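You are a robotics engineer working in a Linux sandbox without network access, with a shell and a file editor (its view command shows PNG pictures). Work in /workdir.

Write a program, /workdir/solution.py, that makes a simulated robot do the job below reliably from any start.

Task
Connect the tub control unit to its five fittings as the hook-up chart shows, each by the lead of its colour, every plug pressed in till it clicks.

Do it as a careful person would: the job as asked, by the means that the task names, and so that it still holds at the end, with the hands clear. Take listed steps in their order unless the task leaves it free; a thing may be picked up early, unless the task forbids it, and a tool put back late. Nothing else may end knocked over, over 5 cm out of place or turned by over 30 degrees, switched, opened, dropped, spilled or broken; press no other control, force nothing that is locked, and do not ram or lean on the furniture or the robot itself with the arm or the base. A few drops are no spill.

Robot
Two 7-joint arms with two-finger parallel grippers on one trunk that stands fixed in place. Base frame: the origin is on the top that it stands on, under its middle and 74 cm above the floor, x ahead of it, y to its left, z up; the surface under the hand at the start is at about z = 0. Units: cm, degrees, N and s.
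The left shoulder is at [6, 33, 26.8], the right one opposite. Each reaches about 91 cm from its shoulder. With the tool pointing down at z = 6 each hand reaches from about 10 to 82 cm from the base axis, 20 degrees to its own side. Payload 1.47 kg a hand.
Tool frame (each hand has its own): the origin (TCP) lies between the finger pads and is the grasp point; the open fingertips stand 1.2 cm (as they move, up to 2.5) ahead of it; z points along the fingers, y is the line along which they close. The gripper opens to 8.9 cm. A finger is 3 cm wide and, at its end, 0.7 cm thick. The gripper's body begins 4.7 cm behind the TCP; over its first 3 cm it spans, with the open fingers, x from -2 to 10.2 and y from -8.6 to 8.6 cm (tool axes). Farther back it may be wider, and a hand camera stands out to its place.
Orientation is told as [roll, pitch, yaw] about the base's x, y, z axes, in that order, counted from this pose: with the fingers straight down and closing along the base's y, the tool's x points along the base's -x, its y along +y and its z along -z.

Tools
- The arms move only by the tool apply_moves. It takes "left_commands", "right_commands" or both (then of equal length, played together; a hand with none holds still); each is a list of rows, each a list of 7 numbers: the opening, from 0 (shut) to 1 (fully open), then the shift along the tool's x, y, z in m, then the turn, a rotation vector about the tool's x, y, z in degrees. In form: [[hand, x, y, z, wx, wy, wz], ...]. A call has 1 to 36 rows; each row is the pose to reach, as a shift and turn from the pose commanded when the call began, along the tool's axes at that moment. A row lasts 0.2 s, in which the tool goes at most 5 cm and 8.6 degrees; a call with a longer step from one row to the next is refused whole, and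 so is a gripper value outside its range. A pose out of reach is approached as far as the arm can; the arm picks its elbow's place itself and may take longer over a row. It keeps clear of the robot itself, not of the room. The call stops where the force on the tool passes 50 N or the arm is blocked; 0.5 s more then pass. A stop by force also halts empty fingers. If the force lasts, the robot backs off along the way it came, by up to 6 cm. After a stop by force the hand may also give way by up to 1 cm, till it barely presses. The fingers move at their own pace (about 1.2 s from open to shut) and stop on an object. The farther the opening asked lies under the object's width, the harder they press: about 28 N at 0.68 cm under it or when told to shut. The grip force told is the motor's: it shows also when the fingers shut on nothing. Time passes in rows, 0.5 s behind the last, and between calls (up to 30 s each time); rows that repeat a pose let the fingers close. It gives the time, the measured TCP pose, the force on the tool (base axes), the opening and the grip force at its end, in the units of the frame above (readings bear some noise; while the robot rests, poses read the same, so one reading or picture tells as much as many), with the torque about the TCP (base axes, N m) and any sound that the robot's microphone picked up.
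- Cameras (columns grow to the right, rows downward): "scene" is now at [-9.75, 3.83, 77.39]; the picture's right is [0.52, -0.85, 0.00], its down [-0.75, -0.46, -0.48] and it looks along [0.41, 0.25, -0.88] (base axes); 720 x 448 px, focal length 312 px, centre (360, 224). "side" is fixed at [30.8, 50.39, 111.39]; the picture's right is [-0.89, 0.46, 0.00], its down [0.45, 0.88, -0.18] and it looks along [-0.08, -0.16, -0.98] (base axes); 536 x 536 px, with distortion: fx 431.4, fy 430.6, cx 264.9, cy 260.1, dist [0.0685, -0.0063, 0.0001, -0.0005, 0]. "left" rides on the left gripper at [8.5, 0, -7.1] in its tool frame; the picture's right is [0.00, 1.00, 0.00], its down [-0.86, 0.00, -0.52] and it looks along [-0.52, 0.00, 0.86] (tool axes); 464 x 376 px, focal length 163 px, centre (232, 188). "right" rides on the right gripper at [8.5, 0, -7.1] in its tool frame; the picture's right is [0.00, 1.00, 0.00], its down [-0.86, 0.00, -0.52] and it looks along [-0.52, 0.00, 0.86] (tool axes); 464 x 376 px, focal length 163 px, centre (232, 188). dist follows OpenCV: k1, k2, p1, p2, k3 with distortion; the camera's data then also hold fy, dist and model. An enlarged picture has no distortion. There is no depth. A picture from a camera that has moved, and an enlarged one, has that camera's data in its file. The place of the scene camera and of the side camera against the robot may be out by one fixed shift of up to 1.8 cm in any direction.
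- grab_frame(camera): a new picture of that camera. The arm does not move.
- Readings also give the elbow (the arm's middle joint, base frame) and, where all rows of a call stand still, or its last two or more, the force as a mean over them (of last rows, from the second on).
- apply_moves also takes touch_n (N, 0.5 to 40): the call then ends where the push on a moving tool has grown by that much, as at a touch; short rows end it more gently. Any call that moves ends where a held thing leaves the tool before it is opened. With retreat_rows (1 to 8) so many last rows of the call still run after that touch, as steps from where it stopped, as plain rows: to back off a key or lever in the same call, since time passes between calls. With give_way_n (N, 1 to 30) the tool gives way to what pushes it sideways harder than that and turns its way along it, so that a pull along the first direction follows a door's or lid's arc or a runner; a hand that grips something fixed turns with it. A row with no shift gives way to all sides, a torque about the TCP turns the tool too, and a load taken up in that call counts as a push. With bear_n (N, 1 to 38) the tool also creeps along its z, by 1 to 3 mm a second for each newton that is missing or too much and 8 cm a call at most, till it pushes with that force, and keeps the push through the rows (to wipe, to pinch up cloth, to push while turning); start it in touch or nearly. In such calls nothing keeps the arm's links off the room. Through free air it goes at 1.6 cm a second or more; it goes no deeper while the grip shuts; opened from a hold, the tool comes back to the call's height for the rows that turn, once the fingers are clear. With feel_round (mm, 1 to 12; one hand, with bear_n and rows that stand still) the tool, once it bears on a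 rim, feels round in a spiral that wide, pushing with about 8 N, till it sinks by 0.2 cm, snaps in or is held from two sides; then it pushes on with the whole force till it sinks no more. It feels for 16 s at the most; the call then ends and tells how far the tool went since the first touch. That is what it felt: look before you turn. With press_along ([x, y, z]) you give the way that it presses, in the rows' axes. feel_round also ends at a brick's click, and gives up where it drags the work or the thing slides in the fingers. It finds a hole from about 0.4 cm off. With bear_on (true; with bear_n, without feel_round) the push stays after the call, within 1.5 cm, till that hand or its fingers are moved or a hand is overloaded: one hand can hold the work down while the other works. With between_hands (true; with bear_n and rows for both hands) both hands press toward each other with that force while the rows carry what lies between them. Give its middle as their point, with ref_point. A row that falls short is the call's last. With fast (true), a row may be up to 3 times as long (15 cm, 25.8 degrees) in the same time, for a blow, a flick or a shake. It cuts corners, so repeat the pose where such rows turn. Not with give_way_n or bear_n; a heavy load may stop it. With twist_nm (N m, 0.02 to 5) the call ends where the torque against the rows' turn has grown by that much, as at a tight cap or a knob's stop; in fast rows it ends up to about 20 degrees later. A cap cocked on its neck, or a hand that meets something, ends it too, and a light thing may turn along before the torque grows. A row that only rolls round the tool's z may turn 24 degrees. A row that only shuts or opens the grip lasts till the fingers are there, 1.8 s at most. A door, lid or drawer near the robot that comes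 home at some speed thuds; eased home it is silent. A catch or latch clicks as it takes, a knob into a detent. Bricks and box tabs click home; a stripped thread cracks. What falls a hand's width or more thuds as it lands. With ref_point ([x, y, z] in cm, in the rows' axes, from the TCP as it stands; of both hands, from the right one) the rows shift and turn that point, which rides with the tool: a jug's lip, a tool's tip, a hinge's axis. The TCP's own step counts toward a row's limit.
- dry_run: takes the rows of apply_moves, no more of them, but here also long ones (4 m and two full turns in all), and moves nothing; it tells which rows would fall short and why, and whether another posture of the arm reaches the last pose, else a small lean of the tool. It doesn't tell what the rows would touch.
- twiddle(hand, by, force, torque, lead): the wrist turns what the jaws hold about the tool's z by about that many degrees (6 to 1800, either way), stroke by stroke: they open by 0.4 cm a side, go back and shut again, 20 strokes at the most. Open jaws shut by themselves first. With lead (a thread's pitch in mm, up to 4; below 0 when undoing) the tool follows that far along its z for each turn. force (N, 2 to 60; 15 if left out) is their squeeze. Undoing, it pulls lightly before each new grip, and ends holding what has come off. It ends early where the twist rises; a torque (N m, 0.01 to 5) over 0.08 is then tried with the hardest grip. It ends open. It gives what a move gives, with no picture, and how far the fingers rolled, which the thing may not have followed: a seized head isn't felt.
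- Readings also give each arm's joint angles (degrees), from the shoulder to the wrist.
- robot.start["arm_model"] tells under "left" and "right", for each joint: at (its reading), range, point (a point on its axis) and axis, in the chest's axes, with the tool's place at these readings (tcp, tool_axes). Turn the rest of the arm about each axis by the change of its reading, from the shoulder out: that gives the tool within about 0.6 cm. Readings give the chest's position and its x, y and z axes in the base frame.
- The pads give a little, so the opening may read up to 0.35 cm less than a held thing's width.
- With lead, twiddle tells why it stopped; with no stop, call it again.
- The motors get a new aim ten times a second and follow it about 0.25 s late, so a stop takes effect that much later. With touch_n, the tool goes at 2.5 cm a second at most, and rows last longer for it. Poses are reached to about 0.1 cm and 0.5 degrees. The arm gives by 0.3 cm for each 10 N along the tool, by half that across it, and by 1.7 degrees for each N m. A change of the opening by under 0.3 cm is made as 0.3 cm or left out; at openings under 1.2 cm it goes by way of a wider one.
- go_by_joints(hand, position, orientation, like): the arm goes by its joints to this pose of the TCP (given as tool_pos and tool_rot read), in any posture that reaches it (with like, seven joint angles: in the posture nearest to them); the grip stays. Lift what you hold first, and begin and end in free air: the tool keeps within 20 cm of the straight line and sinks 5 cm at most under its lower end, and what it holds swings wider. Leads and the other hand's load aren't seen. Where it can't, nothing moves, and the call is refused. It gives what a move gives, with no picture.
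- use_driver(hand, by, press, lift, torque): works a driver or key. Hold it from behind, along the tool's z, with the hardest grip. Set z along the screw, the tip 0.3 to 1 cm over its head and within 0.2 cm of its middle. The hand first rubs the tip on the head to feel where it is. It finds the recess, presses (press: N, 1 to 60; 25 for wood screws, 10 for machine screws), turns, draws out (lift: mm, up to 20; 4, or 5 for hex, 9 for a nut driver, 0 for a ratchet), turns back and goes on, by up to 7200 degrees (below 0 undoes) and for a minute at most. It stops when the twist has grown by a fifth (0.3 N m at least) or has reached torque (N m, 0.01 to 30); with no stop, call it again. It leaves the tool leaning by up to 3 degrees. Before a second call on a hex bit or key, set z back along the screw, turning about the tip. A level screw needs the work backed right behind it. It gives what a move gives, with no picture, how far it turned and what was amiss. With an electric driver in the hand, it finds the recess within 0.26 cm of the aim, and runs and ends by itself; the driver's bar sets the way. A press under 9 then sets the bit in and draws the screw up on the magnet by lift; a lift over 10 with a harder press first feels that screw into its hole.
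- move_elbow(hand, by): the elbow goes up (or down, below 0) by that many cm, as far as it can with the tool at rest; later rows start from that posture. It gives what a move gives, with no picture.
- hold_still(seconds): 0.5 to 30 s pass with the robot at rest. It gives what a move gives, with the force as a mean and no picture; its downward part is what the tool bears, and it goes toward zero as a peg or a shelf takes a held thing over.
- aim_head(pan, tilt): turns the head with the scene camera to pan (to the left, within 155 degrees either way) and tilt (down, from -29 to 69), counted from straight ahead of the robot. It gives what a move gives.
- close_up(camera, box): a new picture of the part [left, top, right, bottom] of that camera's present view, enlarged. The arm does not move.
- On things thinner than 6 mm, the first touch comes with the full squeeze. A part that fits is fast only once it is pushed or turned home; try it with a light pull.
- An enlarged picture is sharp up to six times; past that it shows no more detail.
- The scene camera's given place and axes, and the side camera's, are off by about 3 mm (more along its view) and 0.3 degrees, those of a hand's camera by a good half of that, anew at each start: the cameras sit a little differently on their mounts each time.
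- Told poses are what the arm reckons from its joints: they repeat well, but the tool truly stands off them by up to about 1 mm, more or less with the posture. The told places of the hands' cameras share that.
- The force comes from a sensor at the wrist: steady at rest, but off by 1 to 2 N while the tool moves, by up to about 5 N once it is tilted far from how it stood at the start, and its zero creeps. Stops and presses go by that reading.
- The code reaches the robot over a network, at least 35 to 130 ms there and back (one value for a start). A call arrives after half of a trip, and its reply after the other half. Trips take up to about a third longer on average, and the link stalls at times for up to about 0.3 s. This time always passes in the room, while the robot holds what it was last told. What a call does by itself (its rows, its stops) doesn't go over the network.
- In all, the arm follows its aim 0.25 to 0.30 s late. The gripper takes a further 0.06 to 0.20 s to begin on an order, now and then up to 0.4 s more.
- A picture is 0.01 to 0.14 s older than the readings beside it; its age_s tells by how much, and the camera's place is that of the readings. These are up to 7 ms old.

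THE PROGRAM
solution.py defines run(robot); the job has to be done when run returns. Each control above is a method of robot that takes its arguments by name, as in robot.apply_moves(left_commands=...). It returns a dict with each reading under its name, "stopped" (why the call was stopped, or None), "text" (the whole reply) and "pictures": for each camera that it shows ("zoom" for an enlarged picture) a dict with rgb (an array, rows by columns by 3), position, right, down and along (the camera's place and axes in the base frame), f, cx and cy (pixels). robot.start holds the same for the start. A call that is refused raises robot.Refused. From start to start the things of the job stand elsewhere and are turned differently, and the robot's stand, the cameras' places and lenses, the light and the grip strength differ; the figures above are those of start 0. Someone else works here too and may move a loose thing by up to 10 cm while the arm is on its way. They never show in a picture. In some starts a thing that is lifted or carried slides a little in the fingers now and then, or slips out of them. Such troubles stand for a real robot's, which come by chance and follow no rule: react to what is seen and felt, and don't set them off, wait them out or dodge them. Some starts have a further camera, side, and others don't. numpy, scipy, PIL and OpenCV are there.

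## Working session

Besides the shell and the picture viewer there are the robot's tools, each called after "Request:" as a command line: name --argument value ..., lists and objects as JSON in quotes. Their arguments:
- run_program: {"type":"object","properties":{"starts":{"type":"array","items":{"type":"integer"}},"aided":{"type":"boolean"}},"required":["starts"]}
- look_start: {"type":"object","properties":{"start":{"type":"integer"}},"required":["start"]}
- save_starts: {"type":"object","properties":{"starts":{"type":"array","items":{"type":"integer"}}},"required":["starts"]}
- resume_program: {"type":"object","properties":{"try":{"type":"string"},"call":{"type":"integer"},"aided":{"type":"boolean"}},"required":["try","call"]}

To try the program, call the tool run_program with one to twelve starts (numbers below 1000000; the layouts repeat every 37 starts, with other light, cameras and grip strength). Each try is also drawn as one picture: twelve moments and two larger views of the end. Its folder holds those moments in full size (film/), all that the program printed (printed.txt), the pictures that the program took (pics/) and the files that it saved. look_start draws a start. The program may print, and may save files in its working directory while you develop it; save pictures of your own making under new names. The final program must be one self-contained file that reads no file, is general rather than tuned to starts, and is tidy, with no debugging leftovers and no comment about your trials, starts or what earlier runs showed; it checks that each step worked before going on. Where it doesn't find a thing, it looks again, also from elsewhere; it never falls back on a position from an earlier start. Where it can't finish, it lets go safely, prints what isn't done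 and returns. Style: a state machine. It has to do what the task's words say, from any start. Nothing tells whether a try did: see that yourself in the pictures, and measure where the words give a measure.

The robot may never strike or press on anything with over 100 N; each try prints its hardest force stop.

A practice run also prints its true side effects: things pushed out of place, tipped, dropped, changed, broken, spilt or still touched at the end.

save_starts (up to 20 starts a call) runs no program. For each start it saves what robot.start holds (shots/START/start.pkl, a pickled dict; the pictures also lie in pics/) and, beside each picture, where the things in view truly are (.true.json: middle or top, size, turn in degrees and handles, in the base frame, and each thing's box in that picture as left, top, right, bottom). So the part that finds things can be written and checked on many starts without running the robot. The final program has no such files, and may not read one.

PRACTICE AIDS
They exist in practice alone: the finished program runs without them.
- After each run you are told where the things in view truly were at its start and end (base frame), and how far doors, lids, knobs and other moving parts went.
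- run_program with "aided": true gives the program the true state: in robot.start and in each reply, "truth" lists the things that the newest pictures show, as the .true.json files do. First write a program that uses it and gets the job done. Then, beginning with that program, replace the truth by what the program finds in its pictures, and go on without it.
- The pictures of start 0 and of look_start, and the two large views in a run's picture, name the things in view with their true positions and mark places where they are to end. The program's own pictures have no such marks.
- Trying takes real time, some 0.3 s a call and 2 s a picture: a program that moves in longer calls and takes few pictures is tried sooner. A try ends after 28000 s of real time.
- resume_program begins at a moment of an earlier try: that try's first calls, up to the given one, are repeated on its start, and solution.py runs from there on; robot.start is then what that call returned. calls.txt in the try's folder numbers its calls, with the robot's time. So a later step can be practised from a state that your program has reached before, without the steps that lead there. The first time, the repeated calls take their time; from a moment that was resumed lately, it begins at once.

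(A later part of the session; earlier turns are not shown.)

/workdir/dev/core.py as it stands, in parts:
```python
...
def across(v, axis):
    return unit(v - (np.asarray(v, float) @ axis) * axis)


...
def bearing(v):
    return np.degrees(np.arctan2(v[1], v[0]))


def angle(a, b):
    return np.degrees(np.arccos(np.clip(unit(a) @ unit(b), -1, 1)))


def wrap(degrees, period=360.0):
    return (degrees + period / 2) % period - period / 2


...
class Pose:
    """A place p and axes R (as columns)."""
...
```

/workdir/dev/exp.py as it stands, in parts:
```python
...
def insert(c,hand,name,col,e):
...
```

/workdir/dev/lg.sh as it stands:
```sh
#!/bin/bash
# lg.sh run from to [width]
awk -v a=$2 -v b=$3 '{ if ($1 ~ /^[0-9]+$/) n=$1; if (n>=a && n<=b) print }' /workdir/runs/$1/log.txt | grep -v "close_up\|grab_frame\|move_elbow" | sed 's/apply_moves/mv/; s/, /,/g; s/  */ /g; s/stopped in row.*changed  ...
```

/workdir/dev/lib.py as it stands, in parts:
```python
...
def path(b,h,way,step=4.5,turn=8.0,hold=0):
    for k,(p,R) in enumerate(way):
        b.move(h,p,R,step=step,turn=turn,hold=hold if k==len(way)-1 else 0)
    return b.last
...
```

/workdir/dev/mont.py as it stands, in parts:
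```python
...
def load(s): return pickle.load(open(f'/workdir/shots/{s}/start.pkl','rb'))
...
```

```bash
cd /workdir && cat > dev/aside.py <<'E'
import re,glob,numpy as np
np.set_printoptions(precision=2,suppress=True,linewidth=160)
rows=[]
for f in sorted(glob.glob('runs/0[23][089]_*/log.txt')):
    if f[5:8] not in ('029','030','038','039'): continue
    state=None; grp=[]
    for l in open(f):
        m=re.match(r'\s+# \[(\d+) .*\] (\w+) ?(\w*)',l)
        if m: state=m.group(2); n=int(m.group(1)); k=0
        m=re.match(r'\s+# fit \d+ check_hold (\w+) q([\d.]+) .* d \[(.*?)\] \[(.*?)\] TRUE-mine \[(.*?)\]',l)
        if m:
            grp.append((float(m.group(2)),*[np.array(m.group(i).split(),float) for i in (3,4,5)]))
            if len(grp)==3:
                k+=1
                q,d,r,t=grp[0]
                if (state,k) in (('plug_port',2),('plug_fitting',1)) and q>0.75 and m.group(1)!='blue':
                    rows.append((f[5:-8],n,state,m.group(1),q,d[0],d[0]+t[0],r[1]))
                grp=[]
a=np.array([r[4:] for r in rows])
print(len(a),'true aside pct',np.percentile(a[:,2],[0,1,5,25,50,75,95,99,100]))
print('seen-true pct',np.percentile(a[:,1]-a[:,2],[0,1,5,25,50,75,95,99,100]))
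for r in rows:
    if abs(r[6])>0.25: print(r[:4],np.array(r[4:]))
E
python3 dev/aside.py; grep -c "awkward" runs/038_*/log.txt runs/039_*/log.txt | tr '\n' ' '; grep -B12 "awkward" runs/039_*/log.txt | grep "# \[" | awk '{print $(NF-1),$NF}' | sort | uniq -c
```

```text
385 true aside pct [-0.57 -0.49 -0.15 -0.05  0.    0.05  0.13  0.38  0.49]
seen-true pct [-0.65 -0.53 -0.46 -0.28 -0.16 -0.04  0.18  0.48  0.92]
('029_start1', 493, 'plug_port', 'green') [ 0.92 -0.35 -0.36  4.  ]
('029_start15', 286, 'plug_port', 'orange') [ 0.92 -0.81 -0.31  3.  ]
('029_start24', 334, 'plug_fitting', 'orange') [ 0.89 -0.43 -0.3   2.  ]
('029_start27', 289, 'plug_port', 'orange') [ 0.91 -0.51 -0.28  1.  ]
('029_start27', 419, 'plug_fitting', 'green') [ 0.91 -0.13 -0.3  15.  ]
('029_start33', 298, 'plug_port', 'orange') [ 0.91 -0.54 -0.39  2.  ]
('029_start36', 282, 'plug_port', 'orange') [ 0.91 -0.8  -0.49  3.  ]
('030_start11', 507, 'plug_port', 'green') [ 0.93 -0.77 -0.57 11.  ]
('030_start18', 346, 'plug_port', 'orange') [ 0.85 -0.51 -0.57 -4.  ]
('030_start18', 561, 'plug_fitting', 'orange') [  0.89   0.58   0.37 -15.  ]
('039_start12', 348, 'plug_fitting', 'orange') [0.89 0.43 0.42 2.  ]
('039_start18', 361, 'plug_fitting', 'orange') [ 0.84 -0.7  -0.38 -3.  ]
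('039_start22', 337, 'plug_fitting', 'orange') [ 0.88  0.28  0.46 -0.  ]
('039_start24', 349, 'plug_fitting', 'orange') [ 0.88 -0.51 -0.56 -2.  ]
('039_start28', 335, 'plug_fitting', 'orange') [ 0.88 -0.76 -0.52 -2.  ]
('039_start32', 385, 'plug_fitting', 'orange') [ 0.84  0.97  0.49 -1.  ]
('039_start34', 131, 'plug_fitting', 'red') [ 0.93  0.11  0.46 -4.  ]
runs/038_start10/log.txt:0 runs/038_start11/log.txt:0 runs/038_start12/log.txt:0 runs/038_start16/log.txt:1 runs/038_start19/log.txt:0 runs/038_start20/log.txt:0 runs/038_start21/log.txt:0 runs/038_start23/log.txt:0 runs/038_start25/log.txt:1 runs/038_start26/log.txt:0 runs/038_start33/log.txt:0 runs/038_start34/log.txt:0 runs/039_start1/log.txt:2 runs/039_start12/log.txt:2 runs/039_start18/log.txt:1 runs/039_start22/log.txt:1 runs/039_start24/log.txt:1 runs/039_start28/log.txt:1 runs/039_start30/log.txt:5 runs/039_start31/log.txt:0 runs/039_start32/log.txt:1 runs/039_start33/log.txt:0 runs/039_start34/log.txt:0 runs/039_start36/log.txt:0       3 take green
      9 take orange
```

```bash
cd /workdir && python3 dev/clear.py 029 030 038 | cut -c1-170; echo; python3 dev/clear.py 039 | head -8 | cut -c1-170; grep -h "leant" runs/0{29,30,38}_*/log.txt | sed 's/.*q\[[^]]*\]//' | cut -c1-200
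```

```text
  0 0.1 029_start24 orange right back0 at[11.0, 1.0, -12.0] tilt39 from27 cam25 H[5.0, 3.0, 28.0] q[159.0, -62.0, -97.0] LEANT 
  1 0.1 038_start12 orange right back0 at[-0.0, 4.0, -3.0] tilt41 from20 cam25 H[5.0, 2.0, 28.0] q[-13.0, 44.0, 63.0] LEANT MEET
  2 0.1 030_start18 orange right back0 at[11.0, 2.0, -12.0] tilt39 from21 cam25 H[5.0, 2.0, 28.0] q[-20.0, 53.0, 76.0] LEANT 
  3 0.2 /029_start1 orange right back0 at[11.0, 2.0, -10.0] tilt39 from20 cam25 H[5.0, 2.0, 28.0] q[-18.0, 49.0, 72.0] LEANT 
  4 0.4 038_start16 yellow right back0 at[11.0, 0.0, -8.0] tilt48 from35 cam-50 H[-7.0, 3.0, 27.0] q[24.0, 39.0, 22.0] 
  5 1.0 030_start16 yellow right back0 at[11.0, 2.0, -7.0] tilt45 from29 cam-50 H[-7.0, 2.0, 26.0] q[23.0, 35.0, 20.0] 
  6 2.2 030_start36 orange right back0 at[2.0, 6.0, -5.0] tilt37 from4 cam25 H[4.0, 2.0, 26.0] q[-6.0, 25.0, 42.0] 
  7 2.3 030_start18 green right back0 at[2.0, 6.0, -4.0] tilt38 from5 cam25 H[4.0, 3.0, 27.0] q[7.0, 22.0, 27.0] 
  8 2.5 030_start35 orange right back0 at[2.0, 6.0, -6.0] tilt37 from2 cam25 H[4.0, 2.0, 26.0] q[-0.0, 22.0, 36.0] MEET
  9 2.5 030_start34 orange right back0 at[2.0, 6.0, -4.0] tilt39 from3 cam25 H[4.0, 2.0, 26.0] q[15.0, 21.0, 18.0] MEET
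 10 2.6 029_start33 orange left back0 at[11.0, -2.0, -7.0] tilt32 from19 cam10 H[5.0, 1.0, 28.0] q[47.0, 36.0, -5.0] LEANT 
 11 2.6 038_start34 orange right back0 at[2.0, 6.0, -4.0] tilt40 from5 cam25 H[4.0, 3.0, 26.0] q[24.0, 21.0, 7.0] MEET
 12 2.9 029_start22 orange right back0 at[2.0, 6.0, -4.0] tilt38 from1 cam25 H[4.0, 2.0, 26.0] q[14.0, 20.0, 19.0] 
 13 3.5 029_start36 orange left back0 at[11.0, -2.0, -6.0] tilt37 from13 cam10 H[5.0, 1.0, 28.0] q[48.0, 42.0, -10.0] 
 14 3.6 038_start10 orange right back0 at[2.0, 6.0, -7.0] tilt41 from1 cam25 H[4.0, 2.0, 26.0] q[35.0, 22.0, -7.0] 
 15 3.6 030_start18 orange left back0 at[11.0, -2.0, -7.0] tilt34 from16 cam10 H[4.0, 1.0, 26.0] q[46.0, 38.0, -6.0] LEANT 
 16 3.7 038_start19 orange right back0 at[2.0, 6.0, -4.0] tilt42 from0 cam25 H[4.0, 2.0, 27.0] q[41.0, 22.0, -13.0] 
 17 4.1 030_start18 orange left back0 at[-4.0, -5.0, -30.0] tilt52 from19 cam-110 H[-3.0, 3.0, 25.0] q[29.0, 47.0, 8.0] 
 18 5.6 /030_start9 orange right back0 at[-2.0, 6.0, -7.0] tilt38 from-13 cam25 H[5.0, 2.0, 28.0] q[35.0, 15.0, -7.0] 
 19 6.7 038_start20 red right back0 at[-2.0, 6.0, -4.0] tilt39 from-13 cam25 H[4.0, 3.0, 27.0] q[26.0, 16.0, 0.0] 
 20 7.9 038_start25 green right back0 at[-2.0, 6.0, -7.0] tilt43 from-17 cam25 H[4.0, 2.0, 27.0] q[30.0, 18.0, -5.0] 
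 21 9.0 /030_start2 green right back0 at[-2.0, 6.0, -7.0] tilt36 from-30 cam25 H[4.0, 2.0, 27.0] q[34.0, 9.0, -10.0] 
 22 9.0 /030_start3 orange right back0 at[-2.0, 6.0, -7.0] tilt37 from-27 cam25 H[5.0, 3.0, 28.0] q[35.0, 10.0, -11.0] 
 23 9.1 /030_start5 green right back0 at[-2.0, 6.0, -7.0] tilt37 from-28 cam25 H[5.0, 3.0, 28.0] q[28.0, 9.0, -3.0] 
 24 9.1 030_start29 green right back0 at[-2.0, 6.0, -7.0] tilt39 from-26 cam25 H[5.0, 3.0, 28.0] q[26.0, 11.0, -2.0] 
 25 9.3 /030_start5 orange right back0 at[-2.0, 6.0, -7.0] tilt39 from-26 cam25 H[5.0, 3.0, 28.0] q[36.0, 11.0, -13.0] 
 26 9.4 029_start17 orange right back0 at[-2.0, 6.0, -7.0] tilt40 from-26 cam25 H[5.0, 3.0, 28.0] q[34.0, 11.0, -11.0] 
 27 9.5 029_start17 green right back0 at[-2.0, 6.0, -7.0] tilt39 from-28 cam25 H[5.0, 3.0, 28.0] q[31.0, 10.0, -7.0] 
 28 9.6 029_start14 green right back0 at[-2.0, 6.0, -7.0] tilt39 from-28 cam25 H[5.0, 3.0, 28.0] q[27.0, 10.0, -3.0] 
 29 9.6 030_start35 green right back0 at[-2.0, 6.0, -7.0] tilt39 from-29 cam25 H[5.0, 3.0, 28.0] q[27.0, 10.0, -3.0] 
 30 9.7 030_start11 orange right back0 at[-2.0, 6.0, -7.0] tilt40 from-29 cam25 H[4.0, 3.0, 26.0] q[29.0, 11.0, -7.0] 
 31 9.8 /030_start6 orange right back0 at[-2.0, 6.0, -7.0] tilt40 from-28 cam25 H[5.0, 3.0, 28.0] q[32.0, 11.0, -9.0] 
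 32 9.8 030_start11 green right back0 at[-2.0, 6.0, -7.0] tilt39 from-29 cam25 H[5.0, 3.0, 28.0] q[28.0, 10.0, -5.0] 
 33 9.9 /029_start1 green right back0 at[-2.0, 6.0, -7.0] tilt40 from-28 cam25 H[5.0, 3.0, 28.0] q[18.0, 11.0, 6.0] 
356 [ 9.98705716 14.7096666  16.87252652 19.62904877]

  0 5.3 039_start32 orange right back0 at[11.0, 2.0, -6.0] tilt37 from-39 cam-20 H[5.0, -2.0, 28.0] q[9.0, 5.0, 15.0] 
  1 5.3 039_start12 orange right back0 at[11.0, 2.0, -6.0] tilt37 from-39 cam-20 H[5.0, -2.0, 28.0] q[9.0, 4.0, 15.0] 
  2 5.4 039_start22 orange right back0 at[11.0, 2.0, -6.0] tilt38 from-39 cam-20 H[5.0, -2.0, 28.0] q[9.0, 5.0, 14.0] 
  3 5.4 039_start18 orange right back0 at[11.0, 2.0, -6.0] tilt38 from-39 cam-20 H[5.0, -2.0, 28.0] q[9.0, 6.0, 14.0] 
  4 5.5 039_start34 orange right back0 at[-2.0, 6.0, -7.0] tilt36 from-10 cam25 H[4.0, 3.0, 26.0] q[27.0, 13.0, 1.0] 
  5 5.5 039_start24 orange right back0 at[2.0, 6.0, -4.0] tilt35 from-24 cam5 H[6.0, 0.0, 28.0] q[11.0, 9.0, 16.0] 
  6 5.6 039_start28 orange right back0 at[11.0, 2.0, -7.0] tilt37 from-40 cam-20 H[5.0, -2.0, 28.0] q[9.0, 5.0, 15.0] 
  7 5.6 039_start18 green right back0 at[-2.0, 6.0, -6.0] tilt36 from-13 cam25 H[4.0, 2.0, 27.0] q[24.0, 14.0, 5.0] 
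 the right wrist leant on something, up to 5 N
 the right wrist leant on something, up to 5 N
 the right wrist leant on something, up to 5 N
 the right wrist leant on something, up to 9 N
 the right wrist leant on something, up to 9 N
 the right wrist leant on something, up to 14 N
 the left wrist leant on something, up to 5 N
 the left wrist leant on something, up to 6 N
 the left wrist leant on something, up to 6 N
 the right wrist leant on something, up to 8 N
 the right wrist leant on something, up to 4 N
 the left wrist leant on something, up to 5 N
 the left wrist leant on something, up to 6 N
 the left wrist leant on something, up to 6 N
 the right wrist leant on something, up to 9 N
 the right wrist leant on something, up to 8 N
 left hand out of reach, approached as far as the arm can: row 1 (row 1: the arm would meet the other arm; short by 0.8 cm and 3.0 degrees) the right wrist leant on something, up to 6 N
```

```bash
cd /workdir && for r in 18 22 24 28; do n=$(grep -B14 "awkward" runs/039_start$r/log.txt | grep "# \[" | head -1 | sed 's/.*\[\([0-9]*\) .*/\1/'); echo == $r $n; bash dev/lg.sh 039_start$r $n $((n+30)) 200 | grep -v "check_hold" | head -24; done
```

```text
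== 18 305
305 hold_still t527.8 
 # [305 t528 r1406] take orange
306 mv t531.6 | r n16 p[45.43,-10.25,27.63] F[-0.2,-0.0,-0.1] w8.85 q[33,24,-21,82,28,111,30] 
311 mv t536.2 | r n16 p[37.84,-14.95,24.6] F[0.2,-0.0,-0.4] w8.85 q[32,-20,-23,139,35,68,68] 
 # fit 63 see_hanging orange q0.93 mid [35.47 -6.49 13.33] ax [ 0.07 -0.3 -0.95] wide -52 d [-0.03 -0.08 -0.33] [-17. -5. -12.] TRUE-mine [-0.06 0.02 -0.01] yaw 50.0 tilt 18 (mine 18)
 # SETBACK the plug hangs awkwardly
 # [315 t536 r1427] recover orange
 # [315 t536 r1427] take orange
316 go_by_joints t539.3 | r n0 p[37.97,-34.97,35.97] F[0.1,-0.1,-0.3] w8.85 q[-4,-30,0,123,0,87,16] 
317 mv t540.3 | r n2 p[38.0,-34.93,35.94] F[0.0,0.1,-0.3] w8.85 q[-4,-30,0,123,0,87,17] 
318 mv t544.9 | l n20 p[41.41,-9.27,43.1] F[-0.3,0.4,-0.6] w1.48 q[47,5,8,83,-11,78,36] 
319 mv t548.4 | r n11 p[45.39,-10.21,27.54] F[0.0,0.2,-0.3] w8.85 q[8,23,13,83,19,107,38] 
324 mv t553.1 | r n16 p[37.63,-15.47,24.65] F[0.2,-0.1,-0.4] w8.85 q[0,-19,5,138,42,75,61] 
 # fit 65 see_hanging orange q0.90 mid [35.56 -6.86 13.35] ax [-0.16 -0.27 -0.95] wide -113 d [-0.02 -0.12 -0.3 ] [-12. 5. 5.] TRUE-mine [-0.07 0.13 0.05] yaw 6.0 tilt 18 (mine 18)
329 dry_run every row is in reach
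330 mv t556.5 | r n8 p[38.27,-10.22,15.79] F[0.1,0.2,-0.6] w4.98 q[6,7,12,125,31,74,68] 
331 mv t558.3 | r n6 p[36.21,-6.84,15.22] F[0.1,-0.0,-0.4] w4.98 q[9,6,14,127,34,71,71] 
332 mv t560.0 | r n2 p[36.22,-6.84,15.22] F[0.1,-0.1,-0.4] w1.48 q[9,6,14,127,34,71,71] 
 # [333 t560 r1478] plug_port orange
334 mv t564.2 | l n14 p[34.54,5.1,29.35] F[-0.2,0.2,-0.5] w1.48 q[32,6,-4,102,27,102,41] | r n14 p[36.32,-14.49,29.43] F[0.0,-0.1,-0.6] w1.48 q[2,-14,5,125,36,90,55] 
== 22 278
278 hold_still t515.9 
 # [278 t516 r1391] take orange
279 mv t519.7 | r n16 p[45.35,-10.16,27.59] F[-0.0,1.8,-0.1] w8.84 q[34,24,-22,82,28,111,30] 
284 mv t524.4 | r n16 p[37.88,-14.79,24.9] F[-0.4,2.6,-1.0] w8.84 q[34,-20,-24,138,34,69,69] 
 # fit 63 see_hanging orange q0.92 mid [35.49 -6.34 13.59] ax [ 0.08 -0.29 -0.95] wide -72 d [ 0.05 0.01 -0.39] [-17. -2. 8.] TRUE-mine [0.04 0. 0.03] yaw 53.0 tilt 18 (mine 17)
 # SETBACK the plug hangs awkwardly
 # [288 t524 r1410] recover orange
 # [288 t524 r1410] take orange
289 go_by_joints t527.4 | r n0 p[38.06,-35.03,36.06] F[-0.2,-0.1,-0.3] w8.84 q[-3,-30,0,123,0,87,16] 
290 mv t528.3 | r n2 p[38.07,-35.02,36.06] F[-0.2,-0.3,-0.2] w8.84 q[-3,-30,0,123,0,87,16] 
291 mv t532.9 | l n20 p[41.39,-9.29,43.08] F[0.0,-0.7,-0.2] w1.47 q[49,4,6,84,-11,77,35] 
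292 mv t535.7 | r n11 p[45.44,-10.12,27.64] F[0.3,2.0,-0.3] w8.84 q[8,22,13,83,19,107,38] 
297 mv t540.4 | r n16 p[37.59,-15.4,24.74] F[-0.2,2.8,-1.1] w8.84 q[1,-19,5,138,42,75,61] 
 # fit 65 see_hanging orange q0.92 mid [35.6 -6.88 13.52] ax [-0.15 -0.28 -0.95] wide -102 d [-0.22 -0.12 -0.12] [-12. 4. -6.] TRUE-mine [ 0.03 -0.05 0.05] yaw 8.0 tilt 18 (mine 18)
302 dry_run every row is in reach
303 mv t543.9 | r n8 p[38.31,-10.24,16.06] F[0.3,2.4,-0.7] w4.95 q[6,6,12,124,31,75,68] 
304 mv t545.7 | r n6 p[36.23,-6.91,15.33] F[0.0,2.4,-0.6] w4.95 q[9,5,14,127,34,70,71] 
305 mv t547.9 | r n2 p[36.23,-6.91,15.32] F[0.0,2.2,-0.6] w1.47 q[9,5,14,127,34,70,71] 
 # [306 t548 r1459] plug_port orange
307 mv t552.1 | l n14 p[34.55,5.23,29.45] F[-0.4,-0.3,-0.8] w1.47 q[33,6,-6,102,27,102,41] | r n14 p[36.38,-14.44,29.36] F[-0.4,2.4,-0.9] w1.47 q[2,-14,5,125,36,90,55] 
== 24 273
273 hold_still t498.2 
 # [273 t498 r1328] take orange
274 mv t502.1 | r n16 p[45.43,-10.24,27.57] F[-0.1,-0.0,-0.1] w8.83 q[33,24,-21,82,28,111,31] 
279 mv t506.9 | r n16 p[37.83,-14.78,24.32] F[-0.2,0.3,0.1] w8.83 q[35,-20,-26,139,34,68,68] 
 # fit 63 see_hanging orange q0.89 mid [35.65 -6.32 13.22] ax [ 0.1 -0.29 -0.95] wide -29 d [-0.02 -0.16 -0.4 ] [-17. -7. -34.] TRUE-mine [-0.04 -0.02 -0.04] yaw 55.0 tilt 18 (mine 18)
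 # SETBACK the plug hangs awkwardly
 # [283 t507 r1348] recover orange
 # [283 t507 r1348] take orange
284 go_by_joints t510.1 | r n0 p[38.03,-35.04,36.05] F[0.5,-0.1,-0.1] w8.83 q[-3,-30,0,123,0,87,16] 
285 mv t511.2 | r n2 p[38.06,-35.04,35.98] F[0.4,-0.0,0.0] w8.83 q[-3,-30,0,123,0,87,17] 
286 mv t515.8 | l n20 p[41.43,-9.3,43.18] F[0.2,-0.4,-0.4] w1.47 q[50,4,5,83,-10,78,36] 
287 mv t518.7 | r n11 p[45.32,-10.15,27.71] F[-0.3,0.3,-0.4] w8.83 q[8,23,13,83,19,107,38] 
292 mv t523.5 | r n16 p[37.59,-15.72,24.39] F[-0.5,0.3,0.1] w8.83 q[0,-18,4,139,42,75,60] 
 # fit 65 see_hanging orange q0.88 mid [35.59 -7.26 13.36] ax [-0.11 -0.29 -0.95] wide -117 d [-0.12 -0.04 -0.24] [-12. 8. 9.] TRUE-mine [-0.09 0.02 0.01] yaw 11.0 tilt 18 (mine 18)
297 dry_run every row is in reach
298 mv t527.1 | r n7 p[37.13,-10.97,16.25] F[-0.1,0.3,-0.2] w4.96 q[5,-6,15,138,36,63,76] 
299 mv t528.9 | r n6 p[36.0,-7.3,15.26] F[-0.2,0.3,-0.0] w4.96 q[8,-5,18,138,39,58,79] 
300 mv t530.8 | r n2 p[36.0,-7.3,15.26] F[-0.2,0.1,0.1] w1.47 q[8,-5,18,138,39,58,79] 
 # SETBACK the plug does not sit right in the fingers
 # [301 t531 r1399] recover orange
302 mv t533.3 | r n2 p[36.0,-7.3,15.26] F[-0.2,0.1,0.0] w3.47 q[8,-5,18,138,39,58,79] 
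303 mv t534.9 | r n5 p[37.27,-15.19,18.28] F[-0.4,-0.1,0.3] w3.47 q[2,-10,11,137,33,69,73] 
 # [303 t535 r1410] take orange
== 28 280
280 hold_still t495.4 
 # [280 t495 r1316] take orange
281 mv t499.2 | r n16 p[45.41,-10.23,27.62] F[0.4,-0.2,-0.2] w8.84 q[28,23,-14,82,26,110,32] 
286 mv t503.9 | r n16 p[37.86,-14.68,24.91] F[0.3,-0.1,0.0] w8.84 q[29,-19,-20,138,36,69,68] 
 # fit 63 see_hanging orange q0.91 mid [35.67 -6.33 13.6 ] ax [ 0.1 -0.29 -0.95] wide -73 d [ 0.09 0.14 -0.36] [-18. -1. 8.] TRUE-mine [-0.06 -0.02 0.04] yaw 51.0 tilt 17 (mine 18)
 # SETBACK the plug hangs awkwardly
 # [290 t504 r1338] recover orange
 # [290 t504 r1338] take orange
291 go_by_joints t507.1 | r n0 p[37.99,-34.99,36.03] F[0.2,-0.2,0.0] w8.84 q[-4,-30,0,123,0,87,16] 
292 mv t508.1 | r n2 p[37.99,-34.98,35.98] F[0.1,-0.1,-0.1] w8.84 q[-4,-30,0,123,0,87,16] 
293 mv t512.7 | l n20 p[41.42,-9.33,43.16] F[0.1,-0.1,0.2] w1.50 q[49,4,6,83,-10,78,36] 
294 mv t515.5 | r n11 p[45.4,-10.23,27.53] F[0.2,0.2,0.1] w8.84 q[8,23,13,83,19,107,38] 
299 mv t520.3 | r n16 p[33.81,-14.23,22.06] F[0.2,-0.2,-0.1] w8.84 q[2,-24,7,147,45,72,60] 
 # fit 65 see_hanging orange q0.90 mid [35.64 -6.88 13.63] ax [-0.14 -0.26 -0.96] wide -65 d [-0.09 -0.14 -0.37] [-13. 1. -42.] TRUE-mine [ 0.01 -0.03 0.06] yaw 6.0 tilt 17 (mine 17)
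304 dry_run every row is in reach
305 mv t523.9 | r n8 p[38.28,-10.28,16.14] F[0.3,0.1,-0.6] w4.96 q[6,5,12,126,32,73,67] 
306 mv t525.6 | r n6 p[36.25,-6.96,15.5] F[0.3,-0.0,0.0] w4.96 q[9,4,15,128,34,70,70] 
307 mv t527.5 | r n2 p[36.31,-6.91,15.49] F[0.4,-0.0,-0.1] w1.50 q[9,5,15,128,34,70,70] 
 # [308 t528 r1395] plug_port orange
309 mv t531.7 | l n14 p[34.64,5.12,29.31] F[-0.0,-0.4,-0.2] w1.50 q[33,6,-6,102,27,102,40] | r n14 p[36.32,-14.4,29.43] F[-0.0,-0.2,-0.2] w1.50 q[2,-14,6,125,36,90,55] 
```

```bash
cd /workdir && cat > dev/aside2.py <<'E'
import re,glob,sys,pickle,numpy as np
sys.path.insert(0,'/workdir/dev')
from job import *
np.set_printoptions(precision=2,suppress=True,linewidth=160)
def pose(st,h): return Pose(st[h+'_tool_pos'],Rotation.from_euler('xyz',st[h+'_tool_rot'],degrees=True).as_matrix()@TOOL_DOWN)
rows=[]
for f in sorted(sum((glob.glob('runs/%s_*/log.txt'%a) for a in sys.argv[1:]),[])):
    T=open(f).read(); parts=re.split(r'\n\s+# \[',T)
    for p,nx in zip(parts,parts[1:]):
        m=re.match(r'(\d+) .*\] take (\w+)',p)
        if not m: continue
        s=re.findall(r'see_hanging \w+ q([\d.]+) mid \[(.*?)\] ax \[(.*?)\]',p)
        c=re.search(r'check_hold (\w+) q([\d.]+) .* d \[(.*?)\] \[(.*?)\] TRUE-mine \[(.*?)\]',p)
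        if not s or not c: continue
        ax=np.array(max(s)[2].split(),float); mid=np.array(max(s)[1].split(),float)
        d,r,t=[np.array(c.group(i).split(),float) for i in (3,4,5)]
        a=pickle.load(open(f[:-7]+'ck/%s.pkl'%m.group(1),'rb')); b=pickle.load(open(f[:-7]+'ck/%s.pkl'%nx.split()[0],'rb'))
        holder=list(a['job']['held'])[0]; taker=OTHER[holder]; st=b['body']['state']; Tk,H=pose(st,taker),pose(st,holder)
        side=across(-Tk.z,ax)
        rows.append(dict(run=f[5:-8],n=int(m.group(1)),colour=m.group(2),taker=taker,err=(d+t)[0],tilt=angle(ax,-UP),tip=bearing(ax),side=bearing(side),sz=side[2],cam=bearing(H.x),twist=a['job']['twist'],q=st[taker+'_joint angles'],tool=Tk,H=H,mid=mid,ax=ax,work=a['job']['held'][holder].tries_left))
pickle.dump(rows,open('/tmp/takes.pkl','wb'))
E
python3 dev/aside2.py 029 030 038 039 && python3 - <<'E'
import sys,pickle
sys.path.insert(0,'/workdir/dev')
from job import *
R=pickle.load(open('/tmp/takes.pkl','rb'))
for taker in ('right',):
  S=[r for r in R if r['taker']==taker and r['colour'] in('orange','green')]
  S.sort(key=lambda r:wrap(r['side']-r['tip'])%360)
  for r in S: print('%-12s %4d %s err %5.2f tilt %2.0f tip %4.0f side %4.0f rel %4.0f sz %5.2f cam %3.0f tw %3.0f'%(r['run'],r['n'],r['colour'][0],r['err'],r['tilt'],r['tip'],r['side'],wrap(r['side']-r['tip']),r['sz'],r['cam'],r['twist']))
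E
```

```text
039_start24   283 o err -0.97 tilt 18 tip -111 side  -72 rel   39 sz  0.25 cam -20 tw -45
039_start24   303 o err -0.60 tilt 19 tip  -94 side  -42 rel   51 sz  0.20 cam   5 tw -20
039_start18   431 g err  0.15 tilt 15 tip  -79 side  -27 rel   52 sz  0.18 cam  25 tw   0
039_start34   318 o err  0.01 tilt 17 tip  -80 side  -27 rel   53 sz  0.19 cam  25 tw   0
039_start32   335 o err -0.45 tilt 18 tip -117 side  -57 rel   59 sz  0.17 cam -20 tw -45
039_start12   299 o err -0.61 tilt 18 tip -117 side  -58 rel   60 sz  0.16 cam -20 tw -45
039_start28   290 o err -0.56 tilt 17 tip -118 side  -58 rel   60 sz  0.14 cam -20 tw -45
039_start22   288 o err -0.49 tilt 18 tip -118 side  -58 rel   60 sz  0.16 cam -20 tw -45
039_start1    374 o err -0.16 tilt 17 tip -121 side  -58 rel   63 sz  0.13 cam -20 tw -45
039_start18   315 o err -0.39 tilt 18 tip -121 side  -58 rel   63 sz  0.15 cam -20 tw -45
030_start2    509 g err  0.00 tilt 11 tip -108 side  -44 rel   64 sz  0.09 cam  25 tw   0
038_start25   303 o err  0.17 tilt 13 tip -108 side  -43 rel   65 sz  0.11 cam  25 tw   0
030_start35   385 o err  0.03 tilt 13 tip  -83 side  -14 rel   68 sz  0.09 cam  25 tw   0
038_start34   278 o err  0.00 tilt 18 tip  -82 side  -13 rel   69 sz  0.12 cam  25 tw   0
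030_start3    334 o err -0.11 tilt 14 tip -114 side  -44 rel   71 sz  0.08 cam  25 tw   0
038_start10   274 o err  0.09 tilt 14 tip  -85 side  -14 rel   71 sz  0.08 cam  25 tw   0
038_start12   285 o err -0.03 tilt 19 tip  -70 side    1 rel   71 sz  0.10 cam  25 tw   0
030_start36   269 o err  0.06 tilt 14 tip  -85 side  -14 rel   72 sz  0.08 cam  25 tw   0
030_start5    405 g err -0.04 tilt 13 tip -115 side  -44 rel   72 sz  0.08 cam  25 tw   0
030_start9    293 o err  0.03 tilt 14 tip -102 side  -29 rel   74 sz  0.07 cam  25 tw   0
038_start19   284 o err  0.07 tilt 13 tip  -88 side  -13 rel   74 sz  0.07 cam  25 tw   0
029_start24   291 o err -0.31 tilt 20 tip  -72 side    3 rel   74 sz  0.09 cam  25 tw   0
039_start31   389 g err  0.03 tilt 14 tip -119 side  -44 rel   74 sz  0.07 cam  25 tw   0
030_start18   821 g err -0.04 tilt 16 tip  -88 side  -13 rel   75 sz  0.08 cam  25 tw   0
030_start18   331 o err -0.06 tilt 17 tip  -74 side    1 rel   75 sz  0.07 cam  25 tw   0
029_start22   277 o err -0.04 tilt 13 tip  -90 side  -15 rel   75 sz  0.07 cam  25 tw   0
030_start35   489 g err  0.11 tilt 13 tip -120 side  -44 rel   76 sz  0.04 cam  25 tw   0
030_start29   384 g err  0.05 tilt 15 tip -121 side  -44 rel   77 sz  0.05 cam  25 tw   0
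029_start17   389 g err  0.05 tilt 14 tip -121 side  -44 rel   77 sz  0.06 cam  25 tw   0
038_start25   410 g err  0.00 tilt 12 tip -107 side  -29 rel   77 sz  0.04 cam  25 tw   0
039_start30   427 g err -0.02 tilt 14 tip -122 side  -44 rel   77 sz  0.05 cam  25 tw   0
038_start23   281 o err -0.01 tilt 16 tip -121 side  -44 rel   78 sz  0.07 cam  25 tw   0
030_start34   280 o err  0.03 tilt 14 tip  -92 side  -14 rel   78 sz  0.05 cam  25 tw   0
030_start5    297 o err  0.11 tilt 15 tip -122 side  -45 rel   78 sz  0.05 cam  25 tw   0
029_start1    282 o err -0.04 tilt 16 tip  -77 side    1 rel   79 sz  0.06 cam  25 tw   0
029_start14   378 g err  0.07 tilt 13 tip -122 side  -44 rel   79 sz  0.06 cam  25 tw   0
030_start3    436 g err -0.01 tilt 14 tip -123 side  -44 rel   79 sz  0.05 cam  25 tw   0
030_start11   422 g err  0.01 tilt 13 tip -124 side  -45 rel   80 sz  0.05 cam  25 tw   0
030_start11   316 o err  0.00 tilt 13 tip -124 side  -44 rel   80 sz  0.05 cam  25 tw   0
039_start12   680 g err -0.04 tilt 14 tip -125 side  -45 rel   80 sz  0.04 cam  25 tw   0
039_start33   385 g err -0.05 tilt 13 tip -124 side  -44 rel   81 sz  0.05 cam  25 tw   0
039_start1    479 g err -0.05 tilt 14 tip -125 side  -44 rel   81 sz  0.04 cam  25 tw   0
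030_start6    281 o err -0.19 tilt 14 tip -125 side  -44 rel   81 sz  0.04 cam  25 tw   0
038_start11   283 o err  0.01 tilt 13 tip -126 side  -45 rel   81 sz  0.05 cam  25 tw   0
029_start17   282 o err  0.05 tilt 16 tip -126 side  -45 rel   81 sz  0.05 cam  25 tw   0
030_start2    402 o err  0.06 tilt 13 tip -126 side  -44 rel   82 sz  0.04 cam  25 tw   0
029_start1    384 g err  0.02 tilt 14 tip -126 side  -44 rel   82 sz  0.04 cam  25 tw   0
038_start21   392 g err -0.03 tilt 12 tip -127 side  -45 rel   82 sz  0.02 cam  25 tw   0
038_start20   308 o err  0.06 tilt 15 tip -127 side  -45 rel   83 sz  0.05 cam  25 tw   0
039_start22   529 g err -0.10 tilt 13 tip -128 side  -45 rel   83 sz  0.04 cam  25 tw   0
029_start22   381 g err -0.02 tilt 12 tip -129 side  -45 rel   84 sz  0.02 cam  25 tw   0
039_start32   446 g err  0.04 tilt 13 tip -129 side  -45 rel   84 sz  0.01 cam  25 tw   0
030_start6    388 g err -0.15 tilt 13 tip -129 side  -45 rel   85 sz  0.01 cam  25 tw   0
038_start19   390 g err  0.05 tilt 13 tip -129 side  -45 rel   85 sz  0.01 cam  25 tw   0
029_start15   374 g err -0.01 tilt 13 tip -129 side  -45 rel   85 sz  0.01 cam  25 tw   0
039_start28   399 g err -0.09 tilt 14 tip -130 side  -45 rel   85 sz  0.03 cam  25 tw   0
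039_start34   423 g err  0.00 tilt 14 tip -130 side  -45 rel   85 sz  0.02 cam  25 tw   0
029_start33   464 g err -0.09 tilt 15 tip -130 side  -45 rel   85 sz  0.01 cam  25 tw   0
038_start23   387 g err -0.15 tilt 14 tip -130 side  -44 rel   85 sz  0.02 cam  25 tw   0
038_start20   449 g err -0.01 tilt 22 tip -131 side  -45 rel   86 sz  0.03 cam  25 tw   0
030_start9    485 g err  0.03 tilt 11 tip -131 side  -45 rel   86 sz  0.01 cam  25 tw   0
029_start27   375 g err -0.05 tilt 13 tip -131 side  -45 rel   87 sz  0.02 cam  25 tw   0
030_start34   385 g err  0.07 tilt 13 tip -131 side  -44 rel   87 sz  0.02 cam  25 tw   0
038_start26   268 o err  0.07 tilt 16 tip -132 side  -45 rel   87 sz  0.02 cam  25 tw   0
038_start33   380 g err -0.11 tilt 12 tip -133 side  -45 rel   88 sz  0.00 cam  25 tw   0
038_start11   392 g err -0.03 tilt 13 tip -133 side  -45 rel   89 sz -0.00 cam  25 tw   0
030_start29   280 o err -0.02 tilt 15 tip -133 side  -45 rel   89 sz  0.02 cam  25 tw   0
029_start24   394 g err -0.06 tilt 11 tip -135 side  -45 rel   90 sz  0.00 cam  25 tw   0
038_start26   373 g err  0.08 tilt 13 tip -135 side  -45 rel   90 sz  0.01 cam  25 tw   0
029_start8    377 g err -0.11 tilt 12 tip -135 side  -45 rel   90 sz -0.01 cam  25 tw   0
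038_start34   384 g err  0.00 tilt 13 tip -135 side  -45 rel   90 sz  0.01 cam  25 tw   0
029_start8    271 o err -0.06 tilt 15 tip -135 side  -45 rel   90 sz -0.01 cam  25 tw   0
038_start10   377 g err  0.06 tilt 12 tip -137 side  -45 rel   92 sz -0.01 cam  25 tw   0
039_start24   413 g err  0.04 tilt 11 tip -137 side  -45 rel   92 sz -0.00 cam  25 tw   0
030_start16   570 g err -0.03 tilt  7 tip -138 side  -45 rel   93 sz  0.00 cam  25 tw   0
038_start16   343 o err -0.01 tilt 15 tip -138 side  -45 rel   93 sz -0.02 cam  25 tw   0
038_start12   395 g err -0.04 tilt 11 tip -139 side  -45 rel   94 sz -0.01 cam  25 tw   0
029_start36   443 g err  0.07 tilt 11 tip -139 side  -45 rel   94 sz -0.01 cam  25 tw   0
030_start36   372 g err  0.14 tilt 12 tip -141 side  -46 rel   95 sz -0.02 cam  25 tw   0
039_start36   369 g err  0.08 tilt 12 tip -143 side  -46 rel   97 sz -0.03 cam  25 tw   0
039_start30   711 g err  0.00 tilt 30 tip  165 side  -53 rel  142 sz -0.42 cam  75 tw  50
030_start3    496 g err  0.06 tilt 25 tip  165 side  -51 rel  144 sz -0.35 cam  25 tw   0
029_start14   278 o err  0.11 tilt 16 tip  158 side  -47 rel  155 sz -0.24 cam  25 tw   0
030_start18   516 o err  0.07 tilt 21 tip  152 side  -47 rel  161 sz -0.34 cam  25 tw   0
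039_start12   411 o err  0.07 tilt 25 tip  150 side  -48 rel  162 sz -0.40 cam  50 tw  25
038_start33   278 o err  0.03 tilt 14 tip  149 side  -46 rel  165 sz -0.22 cam  25 tw   0
039_start33   278 o err  0.07 tilt 14 tip  148 side  -46 rel  166 sz -0.24 cam  25 tw   0
038_start16   473 g err -0.05 tilt 20 tip  147 side  -47 rel  166 sz -0.34 cam  25 tw   0
038_start21   285 o err -0.03 tilt 14 tip  147 side  -46 rel  167 sz -0.23 cam  25 tw   0
029_start15   271 o err -0.08 tilt 15 tip  146 side  -46 rel  168 sz -0.25 cam  25 tw   0
039_start30   967 g err  0.09 tilt 33 tip  143 side  -48 rel  168 sz -0.55 cam  50 tw  25
029_start33   283 o err -0.02 tilt 14 tip  145 side  -46 rel  169 sz -0.24 cam  25 tw   0
039_start36   267 o err  0.00 tilt 17 tip  140 side  -45 rel  174 sz -0.29 cam  25 tw   0
039_start31   283 o err  0.01 tilt 27 tip  138 side  -45 rel  177 sz -0.46 cam  25 tw   0
029_start36   267 o err -0.02 tilt 22 tip  136 side  -44 rel  180 sz -0.38 cam  25 tw   0
039_start30   859 g err  0.04 tilt 33 tip  134 side  -45 rel -179 sz -0.55 cam  50 tw  25
030_start5    433 g err -0.01 tilt 16 tip  132 side  -45 rel -177 sz -0.26 cam  25 tw   0
030_start16   441 o err -0.13 tilt 20 tip  131 side  -44 rel -176 sz -0.35 cam  25 tw   0
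029_start27   274 o err -0.02 tilt 24 tip  129 side  -44 rel -173 sz -0.41 cam  25 tw   0
039_start30   777 g err  0.18 tilt 34 tip  106 side  -54 rel -160 sz -0.52 cam  25 tw   0
039_start30  1052 g err  0.06 tilt 34 tip  120 side  -39 rel -160 sz -0.53 cam  25 tw   0
030_start11   485 g err -0.05 tilt 29 tip  108 side  -39 rel -147 sz -0.43 cam  25 tw   0
039_start30   489 g err  0.02 tilt 30 tip  103 side  -38 rel -141 sz -0.40 cam  25 tw   0
039_start30   589 g err  0.12 tilt 30 tip  103 side  -37 rel -140 sz -0.40 cam  25 tw   0
039_start22   397 o err -0.02 tilt 27 tip  100 side  -39 rel -139 sz -0.35 cam  25 tw   0
030_start18   695 o err -0.18 tilt 30 tip   64 side  -41 rel -105 sz -0.14 cam  25 tw   0
039_start12   577 o err -0.22 tilt 43 tip   25 side  -62 rel  -87 sz  0.04 cam  25 tw   0
039_start30   320 o err  0.05 tilt 27 tip   -0 side  -78 rel  -78 sz  0.11 cam  85 tw  60
```

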